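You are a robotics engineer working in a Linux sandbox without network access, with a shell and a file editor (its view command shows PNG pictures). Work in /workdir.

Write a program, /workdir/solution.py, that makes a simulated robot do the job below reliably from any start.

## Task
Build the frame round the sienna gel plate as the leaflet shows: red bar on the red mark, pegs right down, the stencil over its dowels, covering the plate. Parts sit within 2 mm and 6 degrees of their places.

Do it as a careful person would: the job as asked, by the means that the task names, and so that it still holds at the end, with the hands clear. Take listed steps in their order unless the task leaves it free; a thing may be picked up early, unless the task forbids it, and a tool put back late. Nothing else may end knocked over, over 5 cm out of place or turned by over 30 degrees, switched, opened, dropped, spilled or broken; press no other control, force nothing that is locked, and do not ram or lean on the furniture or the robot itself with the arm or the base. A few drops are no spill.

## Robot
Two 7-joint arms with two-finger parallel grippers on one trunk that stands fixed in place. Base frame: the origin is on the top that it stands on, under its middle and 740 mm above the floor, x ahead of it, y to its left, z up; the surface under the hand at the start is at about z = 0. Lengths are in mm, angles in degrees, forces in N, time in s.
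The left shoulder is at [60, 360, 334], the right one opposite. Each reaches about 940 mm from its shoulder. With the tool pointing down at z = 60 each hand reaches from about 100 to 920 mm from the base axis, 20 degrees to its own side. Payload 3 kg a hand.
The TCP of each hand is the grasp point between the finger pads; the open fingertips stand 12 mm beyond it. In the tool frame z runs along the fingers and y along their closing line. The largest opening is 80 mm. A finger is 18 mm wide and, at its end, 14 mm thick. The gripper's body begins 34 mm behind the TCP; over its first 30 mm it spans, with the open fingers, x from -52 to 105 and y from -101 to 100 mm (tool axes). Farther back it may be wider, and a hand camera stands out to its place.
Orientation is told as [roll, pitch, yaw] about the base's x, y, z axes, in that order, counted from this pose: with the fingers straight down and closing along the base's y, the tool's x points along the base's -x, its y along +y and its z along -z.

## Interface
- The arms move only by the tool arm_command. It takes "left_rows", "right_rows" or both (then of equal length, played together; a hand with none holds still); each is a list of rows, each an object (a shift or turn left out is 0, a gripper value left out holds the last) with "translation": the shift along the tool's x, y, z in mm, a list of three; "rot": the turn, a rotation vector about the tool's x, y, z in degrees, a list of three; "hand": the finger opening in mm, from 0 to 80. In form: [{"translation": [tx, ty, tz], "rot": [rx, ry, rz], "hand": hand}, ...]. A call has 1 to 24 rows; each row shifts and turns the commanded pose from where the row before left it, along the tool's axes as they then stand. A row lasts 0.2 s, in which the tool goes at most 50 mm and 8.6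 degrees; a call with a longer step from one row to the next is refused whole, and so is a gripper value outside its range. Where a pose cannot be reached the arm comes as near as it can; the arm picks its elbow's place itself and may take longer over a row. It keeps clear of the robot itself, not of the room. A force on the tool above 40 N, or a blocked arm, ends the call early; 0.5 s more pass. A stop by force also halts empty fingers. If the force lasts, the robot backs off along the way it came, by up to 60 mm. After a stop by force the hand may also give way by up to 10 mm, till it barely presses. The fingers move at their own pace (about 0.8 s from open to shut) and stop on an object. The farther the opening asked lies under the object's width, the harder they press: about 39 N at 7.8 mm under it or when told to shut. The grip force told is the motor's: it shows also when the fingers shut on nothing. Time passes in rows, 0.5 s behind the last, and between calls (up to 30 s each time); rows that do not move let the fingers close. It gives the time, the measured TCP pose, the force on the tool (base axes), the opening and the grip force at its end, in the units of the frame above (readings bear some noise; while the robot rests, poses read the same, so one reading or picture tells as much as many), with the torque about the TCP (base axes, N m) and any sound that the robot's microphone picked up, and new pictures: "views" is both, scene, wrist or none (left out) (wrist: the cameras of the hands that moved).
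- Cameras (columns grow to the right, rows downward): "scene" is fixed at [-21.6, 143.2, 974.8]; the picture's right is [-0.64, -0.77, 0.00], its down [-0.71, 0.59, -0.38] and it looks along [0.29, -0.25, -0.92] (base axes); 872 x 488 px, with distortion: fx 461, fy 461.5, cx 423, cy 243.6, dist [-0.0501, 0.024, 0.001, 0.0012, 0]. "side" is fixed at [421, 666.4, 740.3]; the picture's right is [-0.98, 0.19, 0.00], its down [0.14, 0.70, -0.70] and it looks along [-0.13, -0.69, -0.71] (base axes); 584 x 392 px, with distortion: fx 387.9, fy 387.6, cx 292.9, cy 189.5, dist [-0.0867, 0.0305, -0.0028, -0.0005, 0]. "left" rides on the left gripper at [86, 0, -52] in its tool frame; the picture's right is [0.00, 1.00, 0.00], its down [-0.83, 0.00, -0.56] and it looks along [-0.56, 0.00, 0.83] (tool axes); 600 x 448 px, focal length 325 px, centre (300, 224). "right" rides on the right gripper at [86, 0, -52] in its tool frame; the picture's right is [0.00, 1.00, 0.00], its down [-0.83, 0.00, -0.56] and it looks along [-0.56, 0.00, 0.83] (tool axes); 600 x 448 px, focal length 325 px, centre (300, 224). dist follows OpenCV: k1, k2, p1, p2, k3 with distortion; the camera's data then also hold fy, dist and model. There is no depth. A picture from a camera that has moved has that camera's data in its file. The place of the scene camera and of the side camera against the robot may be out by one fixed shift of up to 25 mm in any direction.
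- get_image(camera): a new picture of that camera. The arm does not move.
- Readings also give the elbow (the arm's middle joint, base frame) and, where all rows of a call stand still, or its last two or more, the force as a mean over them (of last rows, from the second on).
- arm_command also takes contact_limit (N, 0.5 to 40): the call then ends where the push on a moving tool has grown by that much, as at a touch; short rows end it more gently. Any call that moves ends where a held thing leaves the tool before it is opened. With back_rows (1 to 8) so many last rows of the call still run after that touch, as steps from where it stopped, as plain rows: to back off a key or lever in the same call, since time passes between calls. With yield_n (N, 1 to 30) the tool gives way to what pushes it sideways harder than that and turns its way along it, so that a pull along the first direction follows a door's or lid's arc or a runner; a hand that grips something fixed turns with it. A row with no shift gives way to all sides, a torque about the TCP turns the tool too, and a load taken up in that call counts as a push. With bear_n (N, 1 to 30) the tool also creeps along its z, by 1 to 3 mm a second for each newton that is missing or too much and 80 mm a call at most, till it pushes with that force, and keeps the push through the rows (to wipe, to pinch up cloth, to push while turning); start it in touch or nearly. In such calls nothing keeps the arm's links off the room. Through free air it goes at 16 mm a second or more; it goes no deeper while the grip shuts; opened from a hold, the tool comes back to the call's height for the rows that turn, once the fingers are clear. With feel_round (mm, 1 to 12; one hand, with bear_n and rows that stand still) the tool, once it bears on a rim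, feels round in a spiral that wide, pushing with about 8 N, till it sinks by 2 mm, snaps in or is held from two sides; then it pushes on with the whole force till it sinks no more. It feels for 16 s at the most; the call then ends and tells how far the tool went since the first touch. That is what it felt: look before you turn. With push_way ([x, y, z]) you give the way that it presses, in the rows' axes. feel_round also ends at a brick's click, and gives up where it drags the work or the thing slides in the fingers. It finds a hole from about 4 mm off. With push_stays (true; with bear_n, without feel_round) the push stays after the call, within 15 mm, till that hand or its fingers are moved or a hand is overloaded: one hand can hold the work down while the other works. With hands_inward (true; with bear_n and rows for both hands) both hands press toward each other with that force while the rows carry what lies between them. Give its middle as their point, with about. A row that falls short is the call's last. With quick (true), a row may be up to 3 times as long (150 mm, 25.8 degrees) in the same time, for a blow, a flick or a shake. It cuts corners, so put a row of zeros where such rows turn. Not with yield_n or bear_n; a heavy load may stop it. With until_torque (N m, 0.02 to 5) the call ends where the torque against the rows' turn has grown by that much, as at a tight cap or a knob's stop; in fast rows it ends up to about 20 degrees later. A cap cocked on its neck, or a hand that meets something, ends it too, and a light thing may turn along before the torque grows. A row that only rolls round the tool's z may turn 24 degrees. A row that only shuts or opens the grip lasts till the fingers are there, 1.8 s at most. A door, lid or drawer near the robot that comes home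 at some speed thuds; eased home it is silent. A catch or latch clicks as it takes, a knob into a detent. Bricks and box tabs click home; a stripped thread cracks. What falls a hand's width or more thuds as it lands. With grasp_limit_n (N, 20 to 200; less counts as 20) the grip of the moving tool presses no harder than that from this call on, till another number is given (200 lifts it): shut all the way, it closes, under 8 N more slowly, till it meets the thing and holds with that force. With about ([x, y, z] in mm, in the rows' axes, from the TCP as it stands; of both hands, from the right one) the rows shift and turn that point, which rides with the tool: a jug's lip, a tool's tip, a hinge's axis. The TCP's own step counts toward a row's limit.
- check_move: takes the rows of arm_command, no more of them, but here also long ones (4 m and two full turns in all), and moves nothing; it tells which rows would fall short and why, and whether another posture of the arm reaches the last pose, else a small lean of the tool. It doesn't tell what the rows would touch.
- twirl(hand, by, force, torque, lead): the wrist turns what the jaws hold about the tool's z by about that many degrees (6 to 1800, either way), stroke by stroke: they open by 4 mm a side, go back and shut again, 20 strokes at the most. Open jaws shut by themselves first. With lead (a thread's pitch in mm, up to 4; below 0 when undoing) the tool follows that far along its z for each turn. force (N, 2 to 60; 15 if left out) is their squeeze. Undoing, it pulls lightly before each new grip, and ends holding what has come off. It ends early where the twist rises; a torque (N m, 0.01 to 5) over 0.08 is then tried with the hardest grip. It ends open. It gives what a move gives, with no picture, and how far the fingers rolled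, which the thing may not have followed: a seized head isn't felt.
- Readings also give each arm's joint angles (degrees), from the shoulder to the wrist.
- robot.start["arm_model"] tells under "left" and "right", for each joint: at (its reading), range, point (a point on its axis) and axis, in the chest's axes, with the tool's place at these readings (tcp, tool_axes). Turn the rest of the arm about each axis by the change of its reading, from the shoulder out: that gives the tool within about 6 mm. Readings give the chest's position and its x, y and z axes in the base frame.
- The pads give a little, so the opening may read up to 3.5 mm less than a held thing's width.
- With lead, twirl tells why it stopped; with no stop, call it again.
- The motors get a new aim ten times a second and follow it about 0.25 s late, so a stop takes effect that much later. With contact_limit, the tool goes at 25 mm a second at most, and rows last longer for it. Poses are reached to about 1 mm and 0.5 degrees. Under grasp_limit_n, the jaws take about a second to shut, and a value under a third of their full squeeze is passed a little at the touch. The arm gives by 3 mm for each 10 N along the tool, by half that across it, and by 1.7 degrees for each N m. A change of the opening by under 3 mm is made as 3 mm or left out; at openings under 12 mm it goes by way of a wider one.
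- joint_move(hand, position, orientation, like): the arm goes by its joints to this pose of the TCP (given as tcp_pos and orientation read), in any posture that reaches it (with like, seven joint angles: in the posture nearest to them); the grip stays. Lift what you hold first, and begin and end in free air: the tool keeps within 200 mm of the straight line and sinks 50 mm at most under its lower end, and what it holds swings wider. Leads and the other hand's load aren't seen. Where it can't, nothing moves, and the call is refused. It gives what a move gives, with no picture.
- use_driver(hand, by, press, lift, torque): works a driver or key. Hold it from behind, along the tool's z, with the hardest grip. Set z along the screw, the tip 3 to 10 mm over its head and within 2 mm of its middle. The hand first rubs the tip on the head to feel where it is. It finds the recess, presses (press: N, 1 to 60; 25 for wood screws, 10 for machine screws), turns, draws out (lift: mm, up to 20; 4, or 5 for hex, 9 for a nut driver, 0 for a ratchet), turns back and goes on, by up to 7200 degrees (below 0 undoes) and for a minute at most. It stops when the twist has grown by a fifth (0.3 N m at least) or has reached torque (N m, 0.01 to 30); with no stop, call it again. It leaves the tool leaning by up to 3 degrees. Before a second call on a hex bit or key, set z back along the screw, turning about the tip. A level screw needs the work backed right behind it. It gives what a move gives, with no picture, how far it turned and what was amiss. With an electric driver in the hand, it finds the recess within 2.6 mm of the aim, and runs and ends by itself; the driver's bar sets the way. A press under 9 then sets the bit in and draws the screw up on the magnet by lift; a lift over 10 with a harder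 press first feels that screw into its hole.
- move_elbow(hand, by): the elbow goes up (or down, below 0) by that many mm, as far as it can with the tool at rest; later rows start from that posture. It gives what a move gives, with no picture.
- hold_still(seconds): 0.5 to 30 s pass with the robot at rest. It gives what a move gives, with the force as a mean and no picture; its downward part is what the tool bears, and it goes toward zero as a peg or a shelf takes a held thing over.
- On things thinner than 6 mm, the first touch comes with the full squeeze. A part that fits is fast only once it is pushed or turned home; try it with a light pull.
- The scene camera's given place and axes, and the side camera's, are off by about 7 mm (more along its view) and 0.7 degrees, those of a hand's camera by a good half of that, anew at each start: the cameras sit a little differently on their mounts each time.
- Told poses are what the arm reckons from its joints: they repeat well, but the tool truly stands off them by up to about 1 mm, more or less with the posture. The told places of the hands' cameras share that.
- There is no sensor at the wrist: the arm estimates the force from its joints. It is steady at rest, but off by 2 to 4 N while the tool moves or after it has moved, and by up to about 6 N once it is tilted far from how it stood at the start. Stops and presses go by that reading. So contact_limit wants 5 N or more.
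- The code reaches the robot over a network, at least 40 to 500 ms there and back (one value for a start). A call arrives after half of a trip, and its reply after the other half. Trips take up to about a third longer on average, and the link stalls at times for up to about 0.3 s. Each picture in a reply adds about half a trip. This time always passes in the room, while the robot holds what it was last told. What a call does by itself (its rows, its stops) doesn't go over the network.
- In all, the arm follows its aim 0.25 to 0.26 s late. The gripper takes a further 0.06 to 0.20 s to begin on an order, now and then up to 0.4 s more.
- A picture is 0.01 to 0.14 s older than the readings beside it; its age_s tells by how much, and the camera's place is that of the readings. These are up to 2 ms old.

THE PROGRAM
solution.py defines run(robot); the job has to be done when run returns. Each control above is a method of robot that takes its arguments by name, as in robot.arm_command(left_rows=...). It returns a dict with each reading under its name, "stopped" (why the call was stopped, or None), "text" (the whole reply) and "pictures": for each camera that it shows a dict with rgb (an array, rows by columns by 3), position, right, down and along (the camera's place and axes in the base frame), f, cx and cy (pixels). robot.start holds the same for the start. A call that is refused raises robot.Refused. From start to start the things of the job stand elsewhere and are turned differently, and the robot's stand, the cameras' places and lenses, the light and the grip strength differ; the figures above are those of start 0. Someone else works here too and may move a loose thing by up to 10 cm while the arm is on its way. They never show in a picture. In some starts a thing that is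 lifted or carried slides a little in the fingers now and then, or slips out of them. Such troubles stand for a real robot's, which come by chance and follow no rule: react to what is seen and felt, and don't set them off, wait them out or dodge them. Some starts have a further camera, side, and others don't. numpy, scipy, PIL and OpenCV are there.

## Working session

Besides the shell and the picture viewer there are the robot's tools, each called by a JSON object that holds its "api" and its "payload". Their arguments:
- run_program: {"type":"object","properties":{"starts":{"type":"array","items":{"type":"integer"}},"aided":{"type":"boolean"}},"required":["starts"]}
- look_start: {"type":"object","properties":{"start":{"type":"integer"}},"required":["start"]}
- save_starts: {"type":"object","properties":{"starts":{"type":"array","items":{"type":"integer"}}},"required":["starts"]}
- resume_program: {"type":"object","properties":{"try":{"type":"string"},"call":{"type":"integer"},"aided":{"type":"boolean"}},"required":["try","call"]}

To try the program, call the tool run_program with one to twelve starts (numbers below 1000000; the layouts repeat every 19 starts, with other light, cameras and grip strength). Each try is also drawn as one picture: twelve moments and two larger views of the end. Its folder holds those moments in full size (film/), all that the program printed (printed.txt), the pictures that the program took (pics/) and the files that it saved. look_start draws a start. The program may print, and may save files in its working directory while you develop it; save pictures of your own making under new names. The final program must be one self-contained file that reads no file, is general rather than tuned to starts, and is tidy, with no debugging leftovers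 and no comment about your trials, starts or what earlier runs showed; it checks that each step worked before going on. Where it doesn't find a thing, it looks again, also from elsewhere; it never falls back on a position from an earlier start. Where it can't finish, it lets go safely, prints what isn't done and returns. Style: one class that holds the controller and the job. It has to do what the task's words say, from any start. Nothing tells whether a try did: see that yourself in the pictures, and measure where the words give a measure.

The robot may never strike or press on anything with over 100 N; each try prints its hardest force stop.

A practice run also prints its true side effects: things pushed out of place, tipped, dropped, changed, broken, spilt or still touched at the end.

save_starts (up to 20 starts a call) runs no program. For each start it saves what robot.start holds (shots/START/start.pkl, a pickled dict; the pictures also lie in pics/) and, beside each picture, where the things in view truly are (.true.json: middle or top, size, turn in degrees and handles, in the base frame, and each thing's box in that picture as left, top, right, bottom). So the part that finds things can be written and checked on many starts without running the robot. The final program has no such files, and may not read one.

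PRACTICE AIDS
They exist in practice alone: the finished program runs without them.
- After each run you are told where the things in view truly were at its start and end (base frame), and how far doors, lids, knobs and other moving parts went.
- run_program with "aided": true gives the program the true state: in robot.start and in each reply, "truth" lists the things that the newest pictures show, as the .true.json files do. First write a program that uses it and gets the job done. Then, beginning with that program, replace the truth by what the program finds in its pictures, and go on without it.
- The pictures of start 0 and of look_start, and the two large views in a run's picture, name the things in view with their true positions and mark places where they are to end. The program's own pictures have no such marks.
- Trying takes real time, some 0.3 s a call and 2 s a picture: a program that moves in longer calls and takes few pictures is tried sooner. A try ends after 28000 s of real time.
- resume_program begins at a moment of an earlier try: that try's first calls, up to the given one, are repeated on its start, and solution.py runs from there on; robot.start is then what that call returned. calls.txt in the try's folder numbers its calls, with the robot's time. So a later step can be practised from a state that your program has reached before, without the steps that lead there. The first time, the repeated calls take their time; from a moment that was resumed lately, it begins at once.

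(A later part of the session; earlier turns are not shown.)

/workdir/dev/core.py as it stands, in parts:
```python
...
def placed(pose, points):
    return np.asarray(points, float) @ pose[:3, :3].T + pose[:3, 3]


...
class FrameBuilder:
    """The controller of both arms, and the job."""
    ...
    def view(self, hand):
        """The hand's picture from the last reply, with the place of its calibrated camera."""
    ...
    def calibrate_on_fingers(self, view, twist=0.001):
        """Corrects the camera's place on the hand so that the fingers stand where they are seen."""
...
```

```bash
cd /workdir && cat src/b_arm.py src/c_fit.py dev/build.py dev/rec.py dev/exp_common.py dev/exp1.py
```

```text
class FrameBuilder:
    """The controller of both arms, and the job."""

    def __init__(self, robot):
        self.robot = robot
        self.state = robot.start
        self.camera_fix = {}

    # ------------------------------------------------------------------ moving the arms

    def tool(self, hand):
        return frame(*self.state[f'{hand}_tcp_pos'], *self.state[f'{hand}_orientation']) @ FINGERS_DOWN

    def opening(self, hand):
        return self.state[f'{hand}_grip_width']

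    @staticmethod
    def rows(start, goals, step, turn):
        """Rows of at most step mm and turn degrees that lead from start through the goals."""
        rows = []
        for goal in goals:
            shift, twist = gap(start, goal)
            count = int(np.ceil(max(norm(shift) / step, norm(twist) / turn, 1)))
            for _ in range(count):
                rows.append({'translation': (shift @ start[:3, :3] / count).tolist(),
                             'rot': (twist @ start[:3, :3] / count).tolist()})
                start = nudged(start, shift / count, twist / count)
        return rows

    def play(self, hand, rows, look=False, **options):
        """Plays the rows; with look, ends at rest with a picture. Gives why it stopped, or None."""
        rows = rows + [{}] * (3 if look else 0)
        for first in range(0, len(rows), 24):
            views = {'views': 'wrist'} if look and first + 24 >= len(rows) else {}
            self.state = self.robot.arm_command(**{f'{hand}_rows': rows[first:first + 24]}, **views, **options)
            if self.state['stopped']:
                break
        return self.state['stopped']

    def move(self, hand, goals, step=45, turn=8, opening=None, **options):
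        rows = self.rows(self.tool(hand), goals, step, turn)
        if opening is not None:
            rows[0]['hand'] = float(opening)
        return self.play(hand, rows, **options)

    def set_fingers(self, hand, opening):
        self.play(hand, [{'hand': float(opening)}])

    # ------------------------------------------------------------------ fitting models to pictures

    def view(self, hand):
        """The hand's picture from the last reply, with the place of its calibrated camera."""
        picture = self.state['pictures'][hand]
        told = frame(*picture['position'])
        told[:3, :3] = Rotation.from_matrix(np.c_[picture['right'], picture['down'], picture['along']]).as_matrix()
        return SimpleNamespace(
            hand=hand, told=told, camera=told @ self.camera_fix.get(hand, np.eye(4)), tool=self.tool(hand),
            opening=self.opening(hand), focal=picture['f'], centre=np.array([picture['cx'], picture['cy']]) - 0.5,
            image=cv2.GaussianBlur(picture['rgb'].astype(np.float32), (0, 0), 0.7))

    @staticmethod
    def project(view, points):
        """Pixels of the points, and the points in the camera's axes."""
        local = placed(inv(view.camera), points)
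        return local[..., :2] / np.maximum(local[..., 2:], 1) * view.focal + view.centre, local

    @staticmethod
    def sample(image, pixels):
        pixels = pixels.astype(np.float32)
        return cv2.remap(image, pixels[..., 0], pixels[..., 1], cv2.INTER_LINEAR, borderMode=cv2.BORDER_REPLICATE)

    @staticmethod
    def hidden(points, eye, model, pose):
        """Which of the points the model at this pose hides from the eye."""
        start = placed(inv(pose), points)
        ray = placed(inv(pose), eye) - start + 1e-7
        cuts = (model.boxes + [0.03, -0.03] - start[:, None, :, None]) / ray[:, None, :, None]
        enter, leave = cuts.min(3).max(2), cuts.max(3).min(2)
        result = ((enter < leave) & (leave > 0) & (enter < 1)).any(1)
        for radius, z0, z1 in model.rods:
            square = (ray[:, :2] ** 2).sum(1)
            middle = -(start[:, :2] * ray[:, :2]).sum(1) / square
            miss = ((start[:, :2] + middle[:, None] * ray[:, :2]) ** 2).sum(1)
            half = np.sqrt(np.maximum((radius - 0.05) ** 2 - miss, 0) / square)
            cuts = ([z0 + 0.03, z1 - 0.03] - start[:, 2:]) / ray[:, 2:]
            enter, leave = np.maximum(middle - half, cuts.min(1)), np.minimum(middle + half, cuts.max(1))
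            result |= (enter < leave) & (leave > 0) & (enter < 1)
        return result

    def visible(self, view, points, covers):
        """Which of the points lie in the picture, hidden by none of the (model, pose) covers."""
        pixels, local = self.project(view, points)
        seen = (local[:, 2] > 20) & (pixels > 3).all(1) & (pixels < np.array(view.image.shape[1::-1]) - 4).all(1)
        for model, pose in covers:
            seen[seen] = ~self.hidden(points[seen], view.camera[:3, 3], model, pose)
        return seen

    def find_edges(self, model, pose, view, covers, reach):
        """Looks for the picture's edge within reach pixels of each visible edge point of the model.

        Gives for each point the offset to that edge, its contrast, how the offset changes with the
        pose, and whether the point lies on an edge that runs along the model's length."""
        points, tangents = [model.points], [model.tangents]
        eye = placed(inv(pose), view.camera[:3, 3])
        for radius, z0, z1 in model.rods:
            if norm(eye[:2]) > radius:
                for side in (1, -1):
                    angle = np.radians(heading(eye)) + side * np.arccos(radius / norm(eye[:2]))
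                    heights = np.arange(z0 + 1, z1 - 0.5, 1.5)
                    points.append([(radius * np.cos(angle), radius * np.sin(angle), z) for z in heights])
                    tangents.append(np.tile(UP, (len(heights), 1)))
        points, tangents = placed(pose, np.vstack(points)), np.vstack(tangents)
        seen = self.visible(view, points, [(model, pose), *covers])
        points, tangents = points[seen], tangents[seen]
        if not seen.any():
            return np.empty((0, 9))
        pixels, local = self.project(view, points)
        along = unit(self.project(view, points + 0.1 * tangents @ pose[:3, :3].T)[0] - pixels)
        across = along[:, ::-1] * [1, -1]
        offsets = np.arange(-reach - 1.5, reach + 1.6, 0.5)
        line = pixels[:, None] + offsets[:, None] * across[:, None]
        profile = np.mean([self.sample(view.image, line + step * along[:, None]) for step in (-1.2, 0, 1.2)], 0)
        contrast = norm(profile[:, 4:] - profile[:, :-4], axis=2)
        before, here, after, offsets = contrast[:, :-2], contrast[:, 1:-1], contrast[:, 2:], offsets[3:-3]
        merit = ((here >= before) & (here > after)) * np.minimum(here, 40) * np.exp(-(offsets / reach) ** 2)
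        best = np.arange(len(points)), merit.argmax(1)
        bend = np.minimum(before[best] - 2 * here[best] + after[best], -1e-6)
        offset = offsets[best[1]] + np.clip((before[best] - after[best]) / bend / 4, -0.5, 0.5)
        slope = np.c_[across, -(across * local[:, :2]).sum(1) / local[:, 2]] * view.focal / local[:, 2:]
        slope = slope @ view.camera[:3, :3].T
        lengthwise = np.abs(tangents[:, 2 if model.rods else 0]) > 0.999
        return np.c_[offset, here[best] * (merit[best] > 0), slope,
                     np.radians(np.cross(points - pose[:3, 3], slope)), lengthwise]

    def fit(self, model, guess, views, doubt, covers=(), reach=8, fingers=True):
        """Moves the model from the guess onto the edges in the views.

        doubt is how far the guess may be out: in mm along, and degrees about, the model's axes.
        Gives the pose and its quality, the share of the model's edges that were found."""
        axes = np.kron(np.eye(2), guess[:3, :3])
        trust = axes @ np.diag(np.array(doubt, float) ** -2) @ axes.T
        covers = [[*covers, (finger_shape(view.opening)[0], view.tool)] if fingers else covers for view in views]
        pose = guess
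        for reach in [reach, *(r for r in (10, 7, 5, 3, 2, 1.5) if r < reach), 1.5]:
            edges = np.vstack([self.find_edges(model, pose, *seen, reach) for seen in zip(views, covers)])
            if len(edges) < 20:
                return guess, 0.0
            offset, contrast, slope, step = edges[:, 0], edges[:, 1], edges[:, 2:8], np.zeros(6)
            for width in reach * np.array([0.6, 0.6, 0.3, 0.3, 0.3]):
                weight = np.clip(contrast / 20 - 0.15, 0, 1) / (1 + ((offset - slope @ step) / width) ** 2) ** 2
                weighted = slope.T * weight * min(1, 3 / reach) ** 2
                step = np.linalg.solve(weighted @ slope + trust, weighted @ offset + trust @ np.hstack(gap(pose, guess)))
            pose = nudged(pose, step[:3], step[3:])
        found = np.clip(contrast / 6 - 0.5, 0, 1) * np.exp(-((offset - slope @ step) / 0.9) ** 2)
        groups = [found[edges[:, 8] == kind] for kind in (0, 1)]
        return pose, float(np.mean([group.sum() / (len(group) + 2) for group in groups if len(group)]))

    def best_fit(self, model, guesses, *details, **options):
        return max((self.fit(model, guess, *details, **options) for guess in guesses), key=lambda fit: fit[1])

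    def calibrate_on_fingers(self, view, twist=0.001):
        """Corrects the camera's place on the hand so that the fingers stand where they are seen."""
        start = placed(inv(view.tool), view.camera[:3, 3]) - CAMERA_MOUNT
        known = view.hand in self.camera_fix
        shifts = [(0, 0, 0)] if known else [start + (0, y, z) for y, z in product((-6, -3, 0, 3, 6), repeat=2)]
        tool, quality = self.best_fit(finger_shape(view.opening)[1], [view.tool @ frame(*shift) for shift in shifts],
                                      [view], (5, 5, 5, twist, 0.001, twist), fingers=False)
        if quality > 0.5:
            view.camera = view.tool @ inv(tool) @ view.camera
            self.camera_fix[view.hand] = inv(view.told) @ view.camera
        return quality > 0.5
import sys,glob
mode=sys.argv[1]
s=''.join(open(f).read() for f in sorted(glob.glob('/workdir/src/*.py')))
open('/workdir/dev/core.py','w').write(s)
if mode=='dev': s+=''.join(open(f).read() for f in ['/workdir/dev/rec.py']+sys.argv[2:])
compile(s,'solution.py','exec')
open('/workdir/solution.py','w').write(s); print(len(s.split('\n')),'lines')


import pickle, traceback, time
class Recorder:
    def __init__(s, robot):
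        s.r = robot; s.start = robot.start; s.Refused = robot.Refused; s.log = [('start', {}, robot.start)]
    def __getattr__(s, name):
        def call(**kw):
            out = getattr(s.r, name)(**kw)
            s.log.append((name, kw, out))
            if out.get('stopped'): print('   [stop]', out['stopped'][:110])
            return out
        return call
def run(robot):
    np.set_printoptions(precision=2, suppress=True, linewidth=150)
    rec = Recorder(robot); t = time.process_time()
    try: dev_main(rec)
    except Exception: print(traceback.format_exc())
    finally:
        pickle.dump(rec.log, open('log.pkl', 'wb')); print('cpu %.0f s' % (time.process_time() - t))

def truth(b, name):
    return [t for t in b.robot.start['truth'] if name in t['name']]
def tp(x, y, z, yaw=0, pitch=0): return frame(x, y, z, 0, pitch, yaw) @ FINGERS_DOWN
def calib(b, h, by):
    b.move(h, [tp(330, by, 290, 0, 34) @ frame(*-CAMERA_MOUNT)], opening=80, look=True)
    v = b.view(h); b.calibrate_on_fingers(v)
    T, q = b.fit(SHAPES['base'], frame(320, by, 24), [v], (5, 5, 5, 1, 1, 1))
    v.camera = nudged(v.camera, turn=np.degrees(np.cross(T[:3, 2], UP)))
    b.calibrate_on_fingers(v, 0.5)
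    T, q = b.fit(SHAPES['base'], frame(320, by, 24), [v], (5, 5, 5, 1, 1, 1)); print('calib', h, q, np.hstack(gap(frame(320, by, 24), T)))
    return T
def grab(b, h, kind, T, dz, yaw, pitch=0, opening=45):
    G = tp(*(T[:3, 3] + [0, 0, dz]), yaw, pitch)
    b.move(h, [nudged(G, (0, 0, 60))], opening=opening, look=True)
    T2, q = b.fit(SHAPES[kind], T, [b.view(h)], (3, 3, 1, 1, 1, 2)); print('see', kind, '%.2f' % q, np.hstack(gap(T, T2)))
    G = tp(*(T2[:3, 3] + [0, 0, dz]), yaw + (0 if SHAPES[kind].rods else gap(T, T2)[1][2]), pitch)
    b.move(h, [nudged(G, (0, 0, 15))], step=20); b.move(h, [G], step=4)
    held = inv(b.tool(h)) @ T2
    b.set_fingers(h, 0); print('grip', b.opening(h), b.state[h + '_grip_force'])
    b.move(h, [nudged(b.tool(h), (0, 0, 55))], step=12)
    return held
def above(b, h, kind, held, sup, Ts, rel, lift, covers=()):
    b.move(h, [nudged(Ts @ rel, (0, 0, lift)) @ inv(held)], step=20, look=True)
    v = b.view(h)
    P, q = b.fit(SHAPES[kind], v.tool @ held, [v], (3, 1, 2, 1, 2, 1) if not SHAPES[kind].rods else (1.5, 1.5, 1, 1, 1, 1))
    S, qs = b.fit(SHAPES[sup], Ts, [v], (3, 3, 1.5, .3, .3, .5), covers=[(SHAPES[kind], P), *covers])
    print('  held q%.2f' % q, np.hstack(gap(v.tool @ held, P)), 'support q%.2f' % qs, np.hstack(gap(Ts, S)))
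    return inv(v.tool) @ P, S
def report(b, h, kind, held, goal, tag):
    e = np.hstack(gap(goal, b.tool(h) @ held))
    print('  ', tag, e, b.state[h + '_force'], b.state['time_s'], [l for l in b.state['text'].split('\n') if 'feel' in l or 'touch' in l or 'sound' in l or 'sank' in l])
def seen(b, h, kind, held, goal, sup, Ts, rel):
    b.play(h, [], look=True); v = b.view(h)
    P, q = b.fit(SHAPES[kind], v.tool @ held, [v], (3, 1, 2, 2, 3, 1))
    S, qs = b.fit(SHAPES[sup], Ts, [v], (3, 3, 1.5, .3, .3, .5), covers=[(SHAPES[kind], P)])
    print('   SEEN q%.2f %.2f' % (q, qs), np.hstack(gap(S @ rel, P)), 'slid', np.hstack(gap(v.tool @ held, P)))

def dev_main(robot):
    b = FrameBuilder(robot); h = 'right'; by = 8
    b.move('left', [tp(400, 540, 300, 30)]); b.move(h, [tp(430, -250, 300)])
    B = calib(b, h, by)
    held = grab(b, h, 'side bar', frame(385, -167, 21.5, yaw=-2), 5, -2)
    rel = frame(0, -90, 6.5); rng = np.random.default_rng(0)
    b.move(h, [nudged(B @ rel, (0, 0, 45)) @ inv(held)], step=25)
    for k in range(10):
        held, B = above(b, h, 'side bar', held, 'base', B, rel, 14)
        goal = B @ rel @ frame(*(rng.normal(size=2) * .3), 0)
        if k % 2 == 0:
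            b.move(h, [nudged(goal, (0, 0, 5)) @ inv(held)], step=3); report(b, h, 'side bar', held, goal, 'flat pre')
            b.play(h, [{}] * 3, bear_n=10, feel_round=3); report(b, h, 'side bar', held, goal, 'feel')
        else:
            c = np.array([86, 10, -9.5])
            def at(dx, dy, dz, t): return goal @ frame(*(c + [dx, dy, dz]), -4 * t, 5 * t) @ frame(*-c) @ inv(held)
            b.move(h, [at(-3, -1.5, 7, 1)], step=5, turn=2)
            b.move(h, [at(-3, -1.5, -1, 1), at(-3, 1.5, -1.5, 1), at(1.5, 0, -1.5, 1), at(1, 0, -2, 0)], step=1.5, turn=1); report(b, h, 'side bar', held, goal, 'tilt')
        seen(b, h, 'side bar', held, goal, 'base', B, rel)
        b.move(h, [nudged(b.tool(h), (0, 0, 25))], step=5)
```

```bash
cd /workdir && ls runs/009_start0 runs/009_start0/pics runs/009_start0/film && cat runs/009_start0/printed.txt | head -80
```

```text
runs/009_start0:
calls.txt
film
film.png
log.pkl
pics
printed.txt
solution.py

runs/009_start0/film:
00_0s.png
01_12s.png
02_17s.png
03_36s.png
04_51s.png
05_57s.png
06_73s.png
07_79s.png
08_97s.png
09_109s.png
10_131s.png
11_145s.png

runs/009_start0/pics:
000_left.json
000_left.png
000_right.json
000_right.png
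000_scene.json
000_scene.png
000_side.json
000_side.png
003_right.json
003_right.png
005_right.json
005_right.png
013_right.json
013_right.png
017_right.json
017_right.png
019_right.json
019_right.png
023_right.json
023_right.png
026_right.json
026_right.png
030_right.json
030_right.png
032_right.json
032_right.png
036_right.json
036_right.png
039_right.json
039_right.png
043_right.json
043_right.png
045_right.json
045_right.png
049_right.json
049_right.png
052_right.json
052_right.png
056_right.json
056_right.png
058_right.json
058_right.png
062_right.json
062_right.png
065_right.json
065_right.png
069_right.json
069_right.png
071_right.json
071_right.png
075_right.json
075_right.png
calib right 0.8852654914931617 [ 1.69  2.74 -5.04  0.09 -0.   -0.02]
see side bar 0.59 [ 1.58  2.52 -1.42  0.01 -0.38  0.13]
grip 20.0 38.9
   [stop] stopped in row 3 (right hand): the force on the tool passed its limit at 40 N (the readings are from after the
  held q0.46 [ 2.02  2.34 -0.95 -0.21  0.16 -0.26] support q0.67 [ 0.52 -1.13  0.39  0.05  0.04  0.24]
   [stop] stopped in row 6 (right hand): the force on the tool passed its limit at 42 N (the readings are from after the
   flat pre [ 1.89  2.85 19.89  1.68 -0.44 -0.07] [0.7, 1.9, -1.6] 20.6 []
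   [stop] stopped in row 3 (right hand): it sank and bears again, or is held from two sides; the commanded pose is now t
   feel [ 4.21 -1.7   5.78  1.18 -0.64  0.14] [-0.1, -2.0, -3.0] 29.5 ['the right tool went since the first touch: [2.2, -4.4, -6.3]', 'stopped in row 3 (right hand): it sank and bears again, or is held from two sides; the commanded pose is now the measured one']
   SEEN q0.57 0.90 [ 4.19 -2.05  4.42  3.46 -0.48  0.25] slid [ 0.02  0.17 -0.38  2.21  0.22  0.16]
  held q0.52 [ 0.22  0.13 -0.35  0.46  0.27  0.19] support q0.53 [ 0.23  0.02 -0.    0.    0.01  0.06]
   tilt [ 1.38  0.45  4.83 -0.16  0.29  0.17] [-1.8, -3.2, 17.1] 40.2 []
   SEEN q0.56 0.93 [1.5  0.64 4.39 0.27 0.22 0.3 ] slid [-0.18  0.21 -0.31  0.42  0.04  0.13]
  held q0.56 [-0.13  0.22 -0.11  0.26 -0.05  0.04] support q0.79 [ 0.23  0.4  -0.04  0.   -0.01  0.02]
   flat pre [ 0.84  0.06  5.19 -0.1  -0.35 -0.31] [-0.3, 0.3, -1.2] 46.1 []
   [stop] stopped in row 3 (right hand): it sank and bears again, or is held from two sides; the commanded pose is now t
   feel [ 0.41  0.39  4.79  0.1  -0.15 -0.11] [0.6, 0.9, -2.0] 50.8 ['the right tool went since the first touch: [-0.6, 0.1, 0.0]', 'stopped in row 3 (right hand): it sank and bears again, or is held from two sides; the commanded pose is now the measured one']
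   SEEN q0.54 0.93 [ 0.2   1.02  4.9   1.3  -0.06  0.12] slid [-0.1   0.23  0.17  1.29 -0.02  0.19]
  held q0.53 [-0.18 -0.28  0.09  0.19  0.23 -0.01] support q0.47 [ 0.   -0.45  0.05 -0.   -0.01 -0.05]
   tilt [ 0.76  0.16  4.88 -0.01  0.79  0.44] [-5.9, -4.4, 20.8] 61.8 []
   SEEN q0.52 0.93 [0.89 0.36 4.47 0.21 0.49 0.44] slid [-0.24 -0.05 -0.44  0.22  0.12  0.15]
  held q0.60 [ 0.13  0.2  -0.22  0.03 -0.12  0.05] support q0.93 [-0.    0.41 -0.05  0.    0.01  0.06]
   flat pre [ 0.87 -0.08  5.34  0.12 -0.04  0.23] [0.3, -1.8, -2.3] 67.6 []
   [stop] stopped in row 3 (right hand): the force on the tool passed its limit at 51 N (the readings are from after the
   feel [ 4.93 -0.12  4.55  0.22 -0.13  1.63] [0.4, -1.0, -2.1] 73.1 ['the right tool went since the first touch: [4.4, -0.4, 0.0]']
   SEEN q0.56 0.94 [ 4.5  -1.76  3.92  0.5  -0.18  1.79] slid [ 0.07  0.02  0.51  0.21 -0.03 -0.  ]
  held q0.54 [-0.15 -0.04  0.09  0.04  0.    0.02] support q0.93 [-0.    0.01 -0.    0.   -0.01 -0.06]
   tilt [0.88 0.31 4.44 0.46 0.18 0.31] [-0.4, -5.1, 19.0] 84.0 []
   SEEN q0.54 0.93 [0.46 0.4  4.77 0.68 0.02 0.2 ] slid [-0.16 -0.01  0.33  0.12  0.06 -0.05]
  held q0.56 [ 0.01 -0.07  0.65  0.12  0.06  0.02] support q0.76 [-0.1  -0.08  0.01 -0.    0.01  0.04]
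   flat pre [ 0.56  0.26  5.38  0.28 -0.07  0.19] [0.5, -0.5, -0.2] 90.1 []
   feel [-7.07 -3.69  5.29  0.28 -0.27 -1.11] [5.7, -6.2, 4.2] 97.3 ['the right tool went since the first touch: [-7.5, -3.9, 0.0]']
   SEEN q0.54 0.92 [-7.8  -2.86  4.99  0.92 -0.41 -0.99] slid [ 0.09  0.3   0.12  0.64 -0.15 -0.03]
  held q0.51 [ 0.11  0.17 -0.43  0.21 -0.09 -0.08] support q0.93 [-0.    0.3  -0.03  0.   -0.01 -0.06]
   tilt [1.29 0.38 4.77 0.38 0.25 0.26] [-3.7, -1.7, 17.3] 108.2 []
   SEEN q0.55 0.93 [0.47 0.28 4.69 0.41 0.31 0.37] slid [-0.27 -0.31  0.07  0.02  0.37  0.18]
  held q0.58 [-0.25  0.09  0.28 -0.08  0.03  0.02] support q0.83 [ 0.24 -0.26  0.03 -0.    0.01  0.03]
   flat pre [-0.73  0.09  5.22  0.3   0.17 -0.14] [1.1, 0.0, -3.2] 114.1 []
   feel [-5.01 -0.28  5.23  0.41 -0.04 -2.54] [-1.0, -7.4, 6.1] 131.1 ['the right tool went since the first touch: [-4.8, -0.5, 0.1]']
   SEEN q0.58 0.74 [-4.64  0.19  5.28  0.41  0.03 -2.51] slid [ 0.39 -0.1   0.2   0.    0.06  0.01]
  held q0.51 [ 0.27  0.02 -0.06 -0.08 -0.01 -0.01] support q0.73 [ 0.21  0.32 -0.04  0.   -0.   -0.03]
   tilt [0.78 0.21 5.01 0.42 0.17 0.08] [-2.2, -3.8, 17.9] 142.0 []
   SEEN q0.57 0.93 [0.66 0.9  4.94 0.57 0.05 0.08] slid [-0.06 -0.15 -0.01  0.04  0.1   0.02]
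cpu 1 s
```

View /workdir/runs/009_start0/film.png

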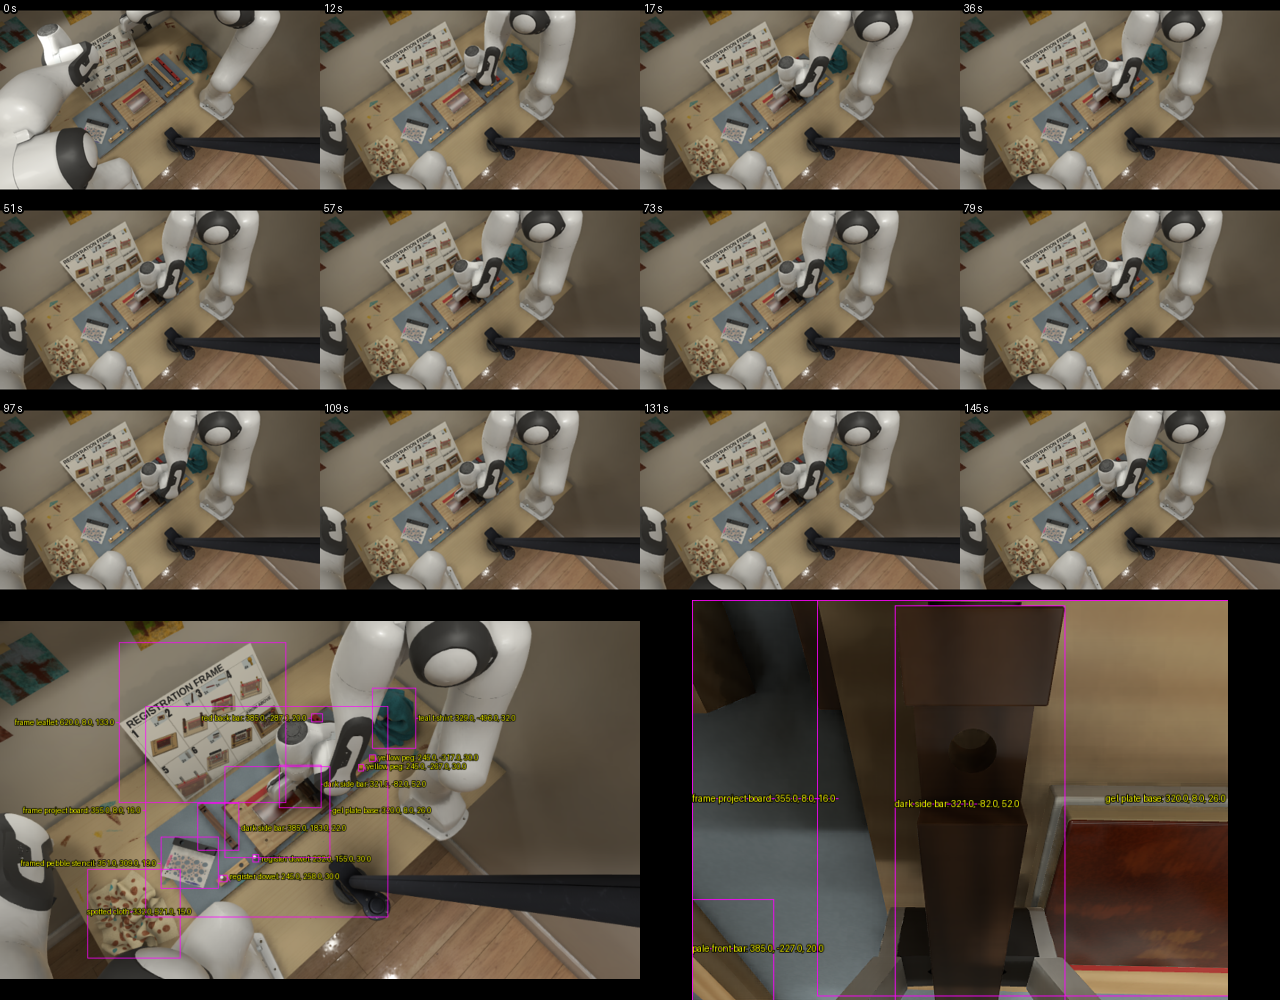

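```bash
cd /workdir && cat dev/mont.py && python dev/mont.py 2 1.3 runs/009_start0/pics/003_right.png runs/009_start0/pics/005_right.png runs/009_start0/pics/013_right.png runs/009_start0/pics/023_right.png && tail -30 runs/009_start0/calls.txt | cut -c1-200; head -20 runs/009_start0/calls.txt | cut -c1-250
```

```text
import cv2,numpy as np,sys
def mont(ims,cols,out,scale=1.0):
    ims=[cv2.resize(i,None,fx=scale,fy=scale,interpolation=cv2.INTER_CUBIC if scale>1 else cv2.INTER_AREA) if scale!=1 else i for i in ims]
    h=max(i.shape[0] for i in ims);w=max(i.shape[1] for i in ims)
    rows=(len(ims)+cols-1)//cols
    M=np.zeros((rows*h,cols*w,3),np.uint8)
    for k,i in enumerate(ims):
        if i.ndim==2:i=cv2.cvtColor(i,cv2.COLOR_GRAY2BGR)
        M[k//cols*h:k//cols*h+i.shape[0],k%cols*w:k%cols*w+i.shape[1]]=i
    cv2.imwrite(out,M)
if __name__=='__main__':
    cols=int(sys.argv[1]);sc=float(sys.argv[2])
    ims=[]
    for f in sys.argv[3:]:
        i=cv2.imread(f)
        if 'left' in f or 'right' in f: i=i[::-1,::-1].copy()
        cv2.putText(i,f.split('/')[-1][:-4],(4,14),0,0.45,(0,255,255),1)
        ims.append(i)
    mont(ims,cols,'/tmp/m.png',sc)
30 66.3 s arm_command
31 67.6 s arm_command
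32 73.1 s arm_command
33 74.4 s arm_command
34 76.1 s arm_command
35 77.6 s arm_command
36 79.3 s arm_command
37 84.0 s arm_command
38 85.3 s arm_command
39 87.0 s arm_command
40 88.5 s arm_command
41 90.1 s arm_command
42 97.3 s arm_command
43 98.6 s arm_command
44 100.3 s arm_command
45 101.8 s arm_command
46 103.5 s arm_command
47 108.2 s arm_command
48 109.5 s arm_command
49 111.2 s arm_command
50 112.7 s arm_command
51 114.1 s arm_command
52 131.1 s arm_command
53 132.4 s arm_command
54 134.2 s arm_command
55 135.6 s arm_command
56 137.2 s arm_command
57 142.0 s arm_command
58 143.2 s arm_command
59 145.0 s arm_command
1 2.6 s arm_command
2 4.0 s arm_command
3 6.7 s arm_command
4 9.3 s arm_command
5 10.6 s arm_command
6 12.1 s arm_command
7 13.9 s arm_command
8 15.5 s arm_command
9 17.2 s arm_command
10 18.4 s arm_command
11 20.6 s arm_command
12 29.5 s arm_command
13 30.7 s arm_command
14 32.5 s arm_command
15 34.0 s arm_command
16 35.5 s arm_command
17 40.2 s arm_command
18 41.5 s arm_command
19 43.2 s arm_command
20 44.7 s arm_command
```

View /tmp/m.png

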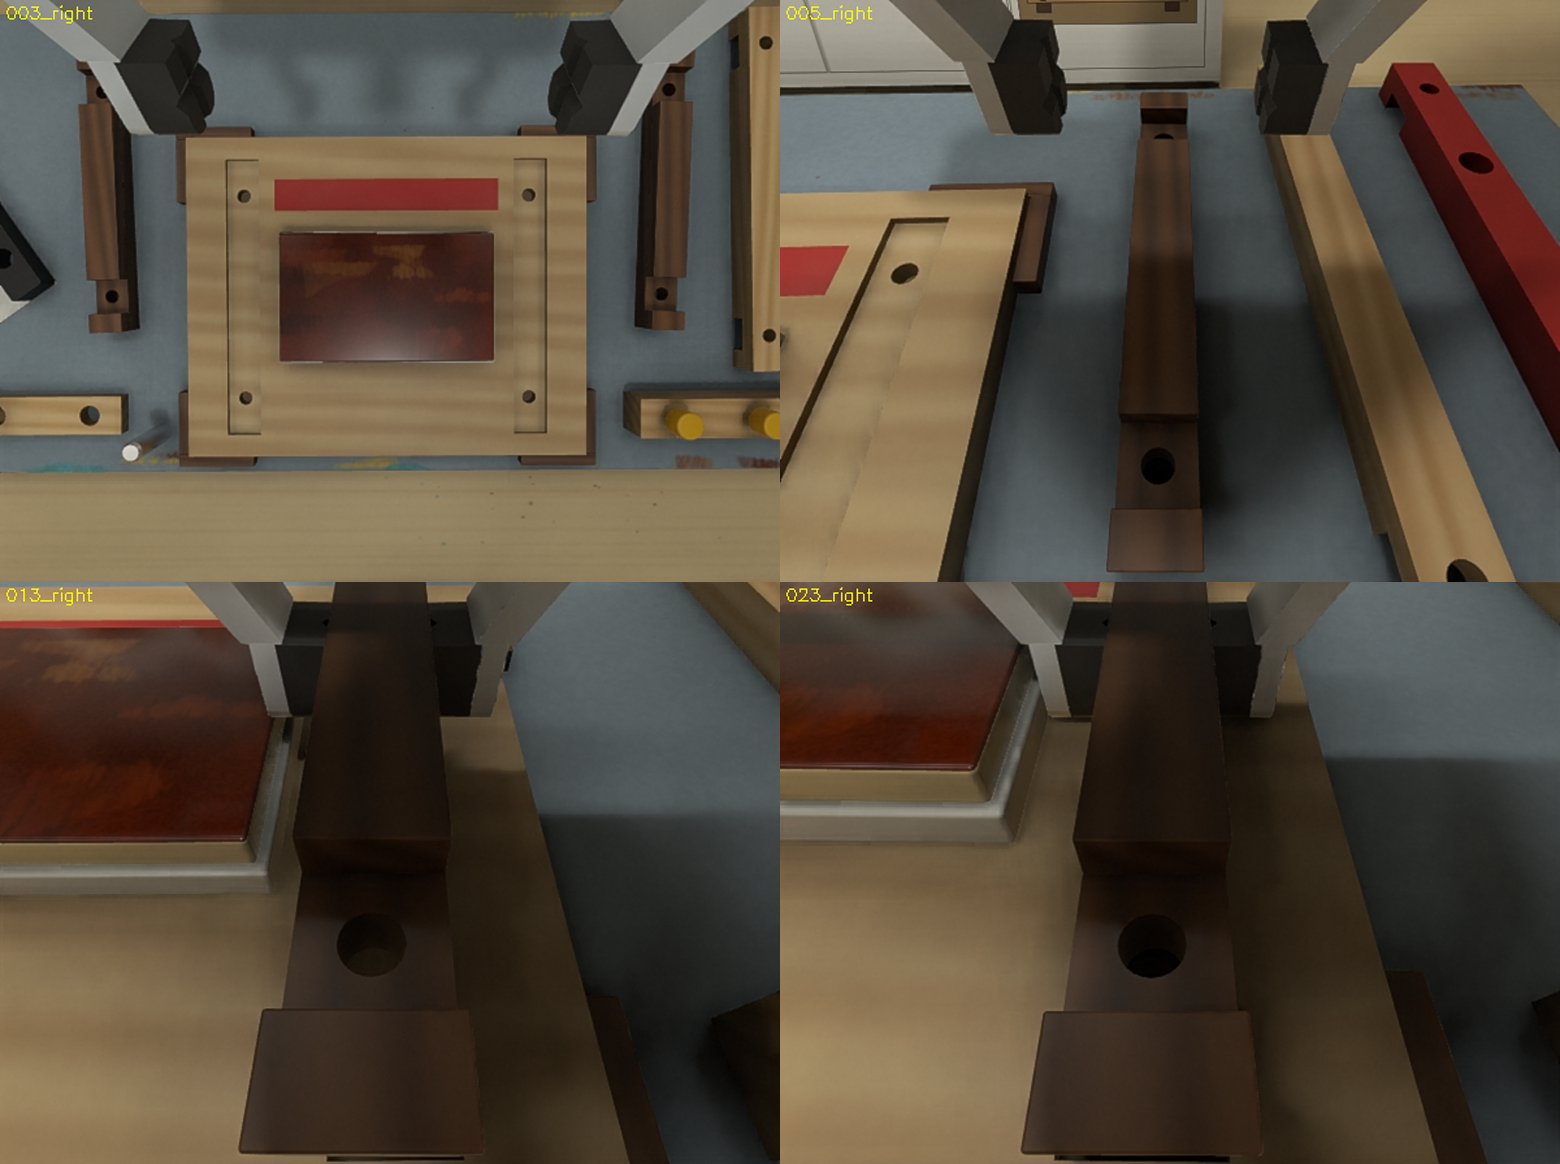

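```bash
cd /workdir && cat > /tmp/a.py <<'E'
import pickle,numpy as np,json
L=pickle.load(open('runs/009_start0/log.pkl','rb'))
for i,(n,k,r) in enumerate(L[:32]):
    print(i,n,r['right_tcp_pos'],r['right_orientation'],r['right_force'],r['right_grip_width'],(r['stopped'] or '')[:40])
print(json.dumps(L[0][2]['truth'],indent=0)[:200])
for i in (0,3,5,13,17,19,23,26,30):
  for (n,k,r) in [L[j] for j in range(len(L)) if 'truth' in L[j][2]][i:i+1]:
    pass
for i,(n,k,r) in enumerate(L):
    for t in r.get('truth',[]):
        if 'side' in t['name'] and i>0 and t['middle'][1]<0 if 'middle' in t else False: print(i,r['right_tcp_pos'],t)
E
python /tmp/a.py | cut -c1-260
```

```text
0 start [591.5, -233.1, 263.7] [0.0, -0.2, 0.2] [0.0, 0.0, 0.0] 80.1 
1 arm_command [591.5, -232.9, 263.7] [0.0, -0.2, 0.2] [-0.5, 0.3, -0.7] 80.1 
2 arm_command [429.4, -250.0, 299.8] [0.1, -0.4, 0.2] [1.5, 0.3, -3.1] 80.1 
3 arm_command [372.6, 8.0, 198.7] [0.0, 34.5, -0.4] [-0.2, 1.4, -1.4] 80.1 
4 arm_command [386.4, -167.2, 86.3] [0.0, 0.0, -1.8] [-0.7, -0.5, -1.3] 45.1 
5 arm_command [386.4, -164.8, 40.8] [0.0, 0.1, -1.8] [0.1, -0.1, -0.5] 45.1 
6 arm_command [386.4, -164.3, 25.0] [0.0, 0.1, -1.8] [1.8, -0.9, -0.7] 45.1 
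7 arm_command [386.4, -164.2, 25.1] [-0.3, -0.3, -1.8] [2.4, -0.3, -0.9] 20.0 
8 arm_command [386.2, -164.2, 80.1] [-0.3, -0.3, -1.7] [0.5, -2.0, -3.1] 20.0 
9 arm_command [322.1, -79.6, 75.9] [0.2, 0.5, -0.2] [-0.7, 0.0, 0.3] 20.0 
10 arm_command [322.1, -79.7, 52.2] [0.2, 0.7, -0.3] [-1.8, 0.4, -3.0] 20.0 stopped in row 3 (right hand): the force
11 arm_command [322.3, -80.0, 51.3] [2.0, -0.1, 0.5] [0.7, 1.9, -1.6] 20.0 stopped in row 6 (right hand): the force
12 arm_command [324.6, -84.5, 37.2] [1.5, -0.3, 0.7] [-0.1, -2.0, -3.0] 20.0 stopped in row 3 (right hand): it sank a
13 arm_command [324.6, -84.4, 37.1] [1.5, -0.3, 0.7] [-0.1, -1.6, -2.5] 20.0 
14 arm_command [324.5, -84.6, 61.9] [1.5, -0.3, 0.7] [2.1, -0.5, -3.8] 20.0 
15 arm_command [320.5, -83.1, 45.8] [0.6, 0.4, 0.6] [0.7, -0.5, -2.9] 20.0 
16 arm_command [318.8, -82.6, 47.4] [-4.1, 5.1, 0.5] [1.4, -0.3, -2.8] 20.0 
17 arm_command [322.1, -82.2, 36.7] [-0.3, 0.4, 0.6] [-1.8, -3.2, 17.1] 20.0 
18 arm_command [322.2, -82.0, 36.7] [-0.3, 0.3, 0.6] [-0.8, -2.6, 14.8] 20.0 
19 arm_command [321.6, -83.0, 55.2] [-0.2, 0.2, 0.5] [-0.2, -2.5, -3.5] 20.0 
20 arm_command [320.5, -83.0, 45.7] [-0.2, 0.2, 0.6] [-0.7, -1.3, -2.5] 20.0 
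21 arm_command [321.5, -82.3, 37.1] [-0.5, -0.2, 0.1] [-0.3, 0.3, -1.2] 20.0 
22 arm_command [321.1, -82.0, 36.7] [-0.3, 0.0, 0.3] [0.6, 0.9, -2.0] 20.0 stopped in row 3 (right hand): it sank a
23 arm_command [321.1, -82.0, 36.7] [-0.4, 0.1, 0.3] [0.3, 0.3, -1.4] 20.0 
24 arm_command [320.9, -81.6, 61.4] [-0.4, 0.1, 0.3] [-0.8, -0.6, -2.9] 20.0 
25 arm_command [321.0, -82.8, 45.6] [-0.4, 0.1, 0.3] [1.0, -0.6, -1.8] 20.0 
26 arm_command [320.0, -81.9, 48.3] [-4.4, 4.7, 0.4] [0.3, -1.9, -2.8] 20.0 
27 arm_command [322.2, -82.2, 36.8] [-0.6, 0.7, 0.8] [-5.9, -4.4, 20.8] 20.0 
28 arm_command [322.2, -82.1, 36.8] [-0.6, 0.3, 0.7] [-4.6, -5.1, 18.9] 20.0 
29 arm_command [322.7, -83.6, 54.0] [-1.0, 0.3, 0.3] [-0.6, -0.7, -3.3] 20.0 
30 arm_command [320.0, -82.1, 45.9] [-0.3, -0.2, 0.3] [-2.2, -0.8, -0.4] 20.0 
31 arm_command [321.6, -82.9, 37.4] [-0.5, 0.0, 0.6] [0.3, -1.8, -2.3] 20.0 
[
{
"name": "dark side bar",
"centre": [
385.0,
183.0,
22.0
],
"size": [
20.0,
172.0,
19.0
],
"yaw": -88.0,
"tilt": 0,
"foot_top_z": [
12.0,
31.0
]
},
{
"name": "dark side bar",
"centre": [
385.0,
-16
```

```bash
cd /workdir && cat dev/vis.py | head -120; cat > /tmp/a.py <<'E'
import sys; sys.path.insert(0,'dev')
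from core import *
import pickle
np.set_printoptions(precision=2,suppress=True,linewidth=150)
L=pickle.load(open('runs/009_start0/log.pkl','rb'))
class R: start=L[0][2]
b=FrameBuilder(R)
for i,(n,k,r) in enumerate(L):
    if 'right' in r.get('pictures',{}):
        b.state=r; b.camera_fix={}
        v=b.view('right'); m0=placed(inv(v.tool),v.camera[:3,3])
        ok=b.calibrate_on_fingers(v); m=placed(inv(v.tool),v.camera[:3,3])
        print(i,v.opening,ok,m0,m, v.focal)
        if i>20: break
E
python /tmp/a.py
```

```text
import numpy as np, cv2, pickle
from scipy.spatial.transform import Rotation as Rot
def pose(R=None,t=(0,0,0)):
    T=np.eye(4); T[:3,3]=t
    if R is not None: T[:3,:3]=R
    return T
def rz(a): return Rot.from_euler('z',a,degrees=True).as_matrix()
def nudge(T,d):
    return pose(Rot.from_rotvec(d[3:]).as_matrix()@T[:3,:3],T[:3,3]+d[:3])
def gap(A,B): # d with nudge(B,d)=A
    return np.r_[A[:3,3]-B[:3,3],Rot.from_matrix(A[:3,:3]@B[:3,:3].T).as_rotvec()]
R0=np.diag([-1.,1.,-1.])
def mkview(r,h):
    p=r['pictures'][h]
    C=pose(Rot.from_matrix(np.c_[p['right'],p['down'],p['along']]).as_matrix(),p['position'])
    tool=pose(Rot.from_euler('xyz',r[h+'_orientation'],degrees=True).as_matrix()@R0,r[h+'_tcp_pos'])
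    return dict(hand=h,told=C,cam=C,tool=tool,f=p['f'],c=np.array([p['cx'],p['cy']]),rgb=p['rgb'],img=cv2.GaussianBlur(p['rgb'].astype(np.float32),(0,0),0.7),w=r[h+'_grip_width'])
def proj(v,X):
    Q=(X-v['cam'][:3,3])@v['cam'][:3,:3]
    return Q[...,:2]/np.maximum(Q[...,2:],1)*v['f']+v['c']-0.5,Q
class M:
    def __init__(s): s.P=[];s.T=[];s.N=[];s.boxes=[]
    def line(s,a,b,name,step=3):
        a,b=np.array(a,float),np.array(b,float);L=np.linalg.norm(b-a);n=max(2,int(L/step))
        for u in np.linspace(1.5/L,1-1.5/L,n): s.P.append(a+(b-a)*u);s.T.append((b-a)/L);s.N.append(name)
    def rect(s,x0,x1,y0,y1,z,name):
        s.line((x0,y0,z),(x0,y1,z),name+'x0');s.line((x1,y0,z),(x1,y1,z),name+'x1');s.line((x0,y0,z),(x1,y0,z),name+'y0');s.line((x0,y1,z),(x1,y1,z),name+'y1')
    def ring(s,x,y,z,r,name):
        for a in np.arange(20)*np.pi/10: s.P.append([x+r*np.cos(a),y+r*np.sin(a),z]);s.T.append([-np.sin(a),np.cos(a),0]);s.N.append(name)
    def done(s):
        s.P=np.array(s.P);s.T=np.array(s.T);s.N=np.array(s.N);s.boxes=np.array(s.boxes,float).reshape(-1,2,3);return s
def hidden(P,eye,boxes):
    if not len(boxes): return np.zeros(len(P),bool)
    d=eye-P; d=np.where(np.abs(d)<1e-9,1e-9,d)
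    a=(boxes[None,:,0]+.03-P[:,None])/d[:,None];b=(boxes[None,:,1]-.03-P[:,None])/d[:,None]
    lo=np.minimum(a,b).max(2);hi=np.maximum(a,b).min(2)
    return ((lo<hi)&(hi>0)&(lo<1)).any(1)
def fingers(w):
    g=w/2
    return np.array([[[-13,g-3,-15],[13,g+19,15]],[[-13,-g-19,-15],[13,-g+3,15]],[[-15,g,-70],[15,g+30,-5]],[[-15,-g-30,-70],[15,-g,-5]]],float)
def edges(m,T,v,reach):
    inv=np.linalg.inv
    X=m.P@T[:3,:3].T+T[:3,3];uv,Q=proj(v,X)
    ok=(Q[:,2]>20)&(uv>4).all(1)&(uv<np.array(v['img'].shape[1::-1])-5).all(1)
    ok&=~hidden(m.P,(inv(T)@v['cam'])[:3,3],m.boxes)
    Ti=inv(v['tool']);ok&=~hidden(X@Ti[:3,:3].T+Ti[:3,3],(Ti@v['told'])[:3,3],fingers(v['w']))
    idx=np.where(ok)[0]
    if not len(idx): return None
    X,uv,Q=X[idx],uv[idx],Q[idx]
    t=proj(v,X+0.1*m.T[idx]@T[:3,:3].T)[0]-uv;t/=np.linalg.norm(t,axis=1,keepdims=True)+1e-9
    n=np.c_[t[:,1],-t[:,0]]
    s=np.arange(-reach-1.5,reach+1.51,.5)
    prof=0
    for k in (-1.2,0,1.2):
        G=(uv[:,None]+s[None,:,None]*n[:,None]+k*t[:,None]).astype(np.float32)
        prof=prof+cv2.remap(v['img'],G[...,0],G[...,1],cv2.INTER_LINEAR,borderMode=cv2.BORDER_REPLICATE)/3
    g=np.linalg.norm(prof[:,4:]-prof[:,:-4],axis=2);s=s[2:-2]
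    peak=(g[:,1:-1]>=g[:,:-2])&(g[:,1:-1]>g[:,2:])
    sc=np.where(peak,np.minimum(g[:,1:-1],40)*np.exp(-.5*(s[1:-1]/(0.7*reach))**2),0)
    j=sc.argmax(1)+1;i=np.arange(len(j))
    a,b,c=g[i,j-1],g[i,j],g[i,j+1]
    off=s[j]+.25*(a-c)/np.minimum(a-2*b+c,-1e-6)
    good=(sc.max(1)>0)&(b>5)
    dq=np.c_[n,-(n*Q[:,:2]).sum(1)/Q[:,2]]*v['f']/Q[:,2:]
    dX=dq@v['cam'][:3,:3].T
    J=np.c_[dX,np.cross(X-T[:3,3],dX)]
    return dict(idx=idx,uv=uv,n=n,off=np.where(good,off,99),w=np.clip(b/20,0,1)*good,J=J,g=b)
def fit(m,T,views,sig,reaches=(10,7,5,3,2,1.5,1.5)):
    T0=T;P=np.diag(1/np.array([*sig[:3],*np.radians(sig[3:])])**2)
    for reach in reaches:
        E=[e for e in (edges(m,T,v,reach) for v in views) if e]
        J=np.vstack([e['J'] for e in E]);r=np.hstack([e['off'] for e in E]);w0=np.hstack([e['w'] for e in E])
        d=np.zeros(6);d0=gap(T0,T)
        for k in range(6):
            w=w0/(1+((r-J@d)/(reach*(.6 if k<2 else .25)))**2)**2
            H=J.T@(J*w[:,None]); d=np.linalg.solve(H+P,J.T@(w*r)+P@d0)
        T=nudge(T,d)
    return T,H,np.mean(np.abs(r-J@d)<1)
def draw(v,items,scale=2):
    im=cv2.resize(v['rgb'][...,::-1].copy(),None,fx=scale,fy=scale,interpolation=cv2.INTER_CUBIC)
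    for m,T in items:
        e=edges(m,T,v,1.5)
        if e:
            for p,o in zip(e['uv'],e['off']): cv2.circle(im,tuple(int(x) for x in np.round((p+.5)*scale-.5)),1,(0,255,0) if abs(o)<1 else (0,0,255),-1)
    return im[::-1,::-1].copy()
def base(pw=20.6,pl=172.6,pd=3,hr=4.3):
    m=M();m.rect(-100,100,-125,125,0,'out');m.rect(54,74,-70,70,0,'red')
    for y in(-90,90):
        m.rect(-pl/2,pl/2,y-pw/2,y+pw/2,0,'pk%d'%y)
        for x in(-64,64): m.ring(x,y,-pd,hr,'h%d_%d'%(x,y))
    m.boxes=[[[-40,-66,0],[40,66,16]]]
    return m.done()
def bar(L,H,hx,nw,nd,up,holes):
    m=M();z=H/2*up;zn=z-nd*up
    pr=[(-L/2,-z),(-L/2,z),(-hx-nw/2,z),(-hx-nw/2,zn),(-hx+nw/2,zn),(-hx+nw/2,z),(hx-nw/2,z),(hx-nw/2,zn),(hx+nw/2,zn),(hx+nw/2,z),(L/2,z),(L/2,-z)]
    for i,(a,b) in enumerate(zip(pr,pr[1:]+pr[:1])):
        for y in(-10,10): m.line((a[0],y,a[1]),(b[0],y,b[1]),'s%d_%d'%(i,y))
        m.line((a[0],-10,a[1]),(a[0],10,a[1]),'c%d'%i,2)
    for x,r in holes:
        for sx in(-1,1):
            for zz in (-z,zn if x==hx else z): m.ring(sx*x,0,zz,r,'h%d_%d'%(sx*x,zz))
    m.boxes=[[[-L/2,-10,min(-z,zn)],[L/2,10,max(-z,zn)]]]+[[[a,-10,-H/2],[b,10,H/2]] for a,b in((-L/2,-hx-nw/2),(-hx+nw/2,hx-nw/2),(hx+nw/2,L/2))]
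    return m.done()
0 80.1 True [ 86.31   2.4  -52.2 ] [ 84.75  -4.17 -44.26] 324.6
3 80.1 True [ 86.77   2.51 -52.24] [ 84.55   0.57 -43.99] 324.6
4 45.1 True [ 86.21   2.19 -52.7 ] [ 88.37  -2.05 -46.78] 324.6
10 20.0 True [ 86.36   2.43 -52.44] [ 88.39  -2.01 -46.82] 324.6
13 20.0 True [ 86.43   2.22 -51.91] [ 88.14  -2.   -46.76] 324.6
15 20.0 True [ 86.15   2.25 -52.28] [ 88.4   -2.08 -46.8 ] 324.6
18 20.0 True [ 86.25   2.53 -52.06] [ 88.24  -1.96 -46.8 ] 324.6
20 20.0 True [ 86.26   2.52 -52.31] [ 88.23  -1.95 -46.69] 324.6
23 20.0 True [ 86.38   2.49 -52.07] [ 88.39  -2.02 -46.9 ] 324.6
```

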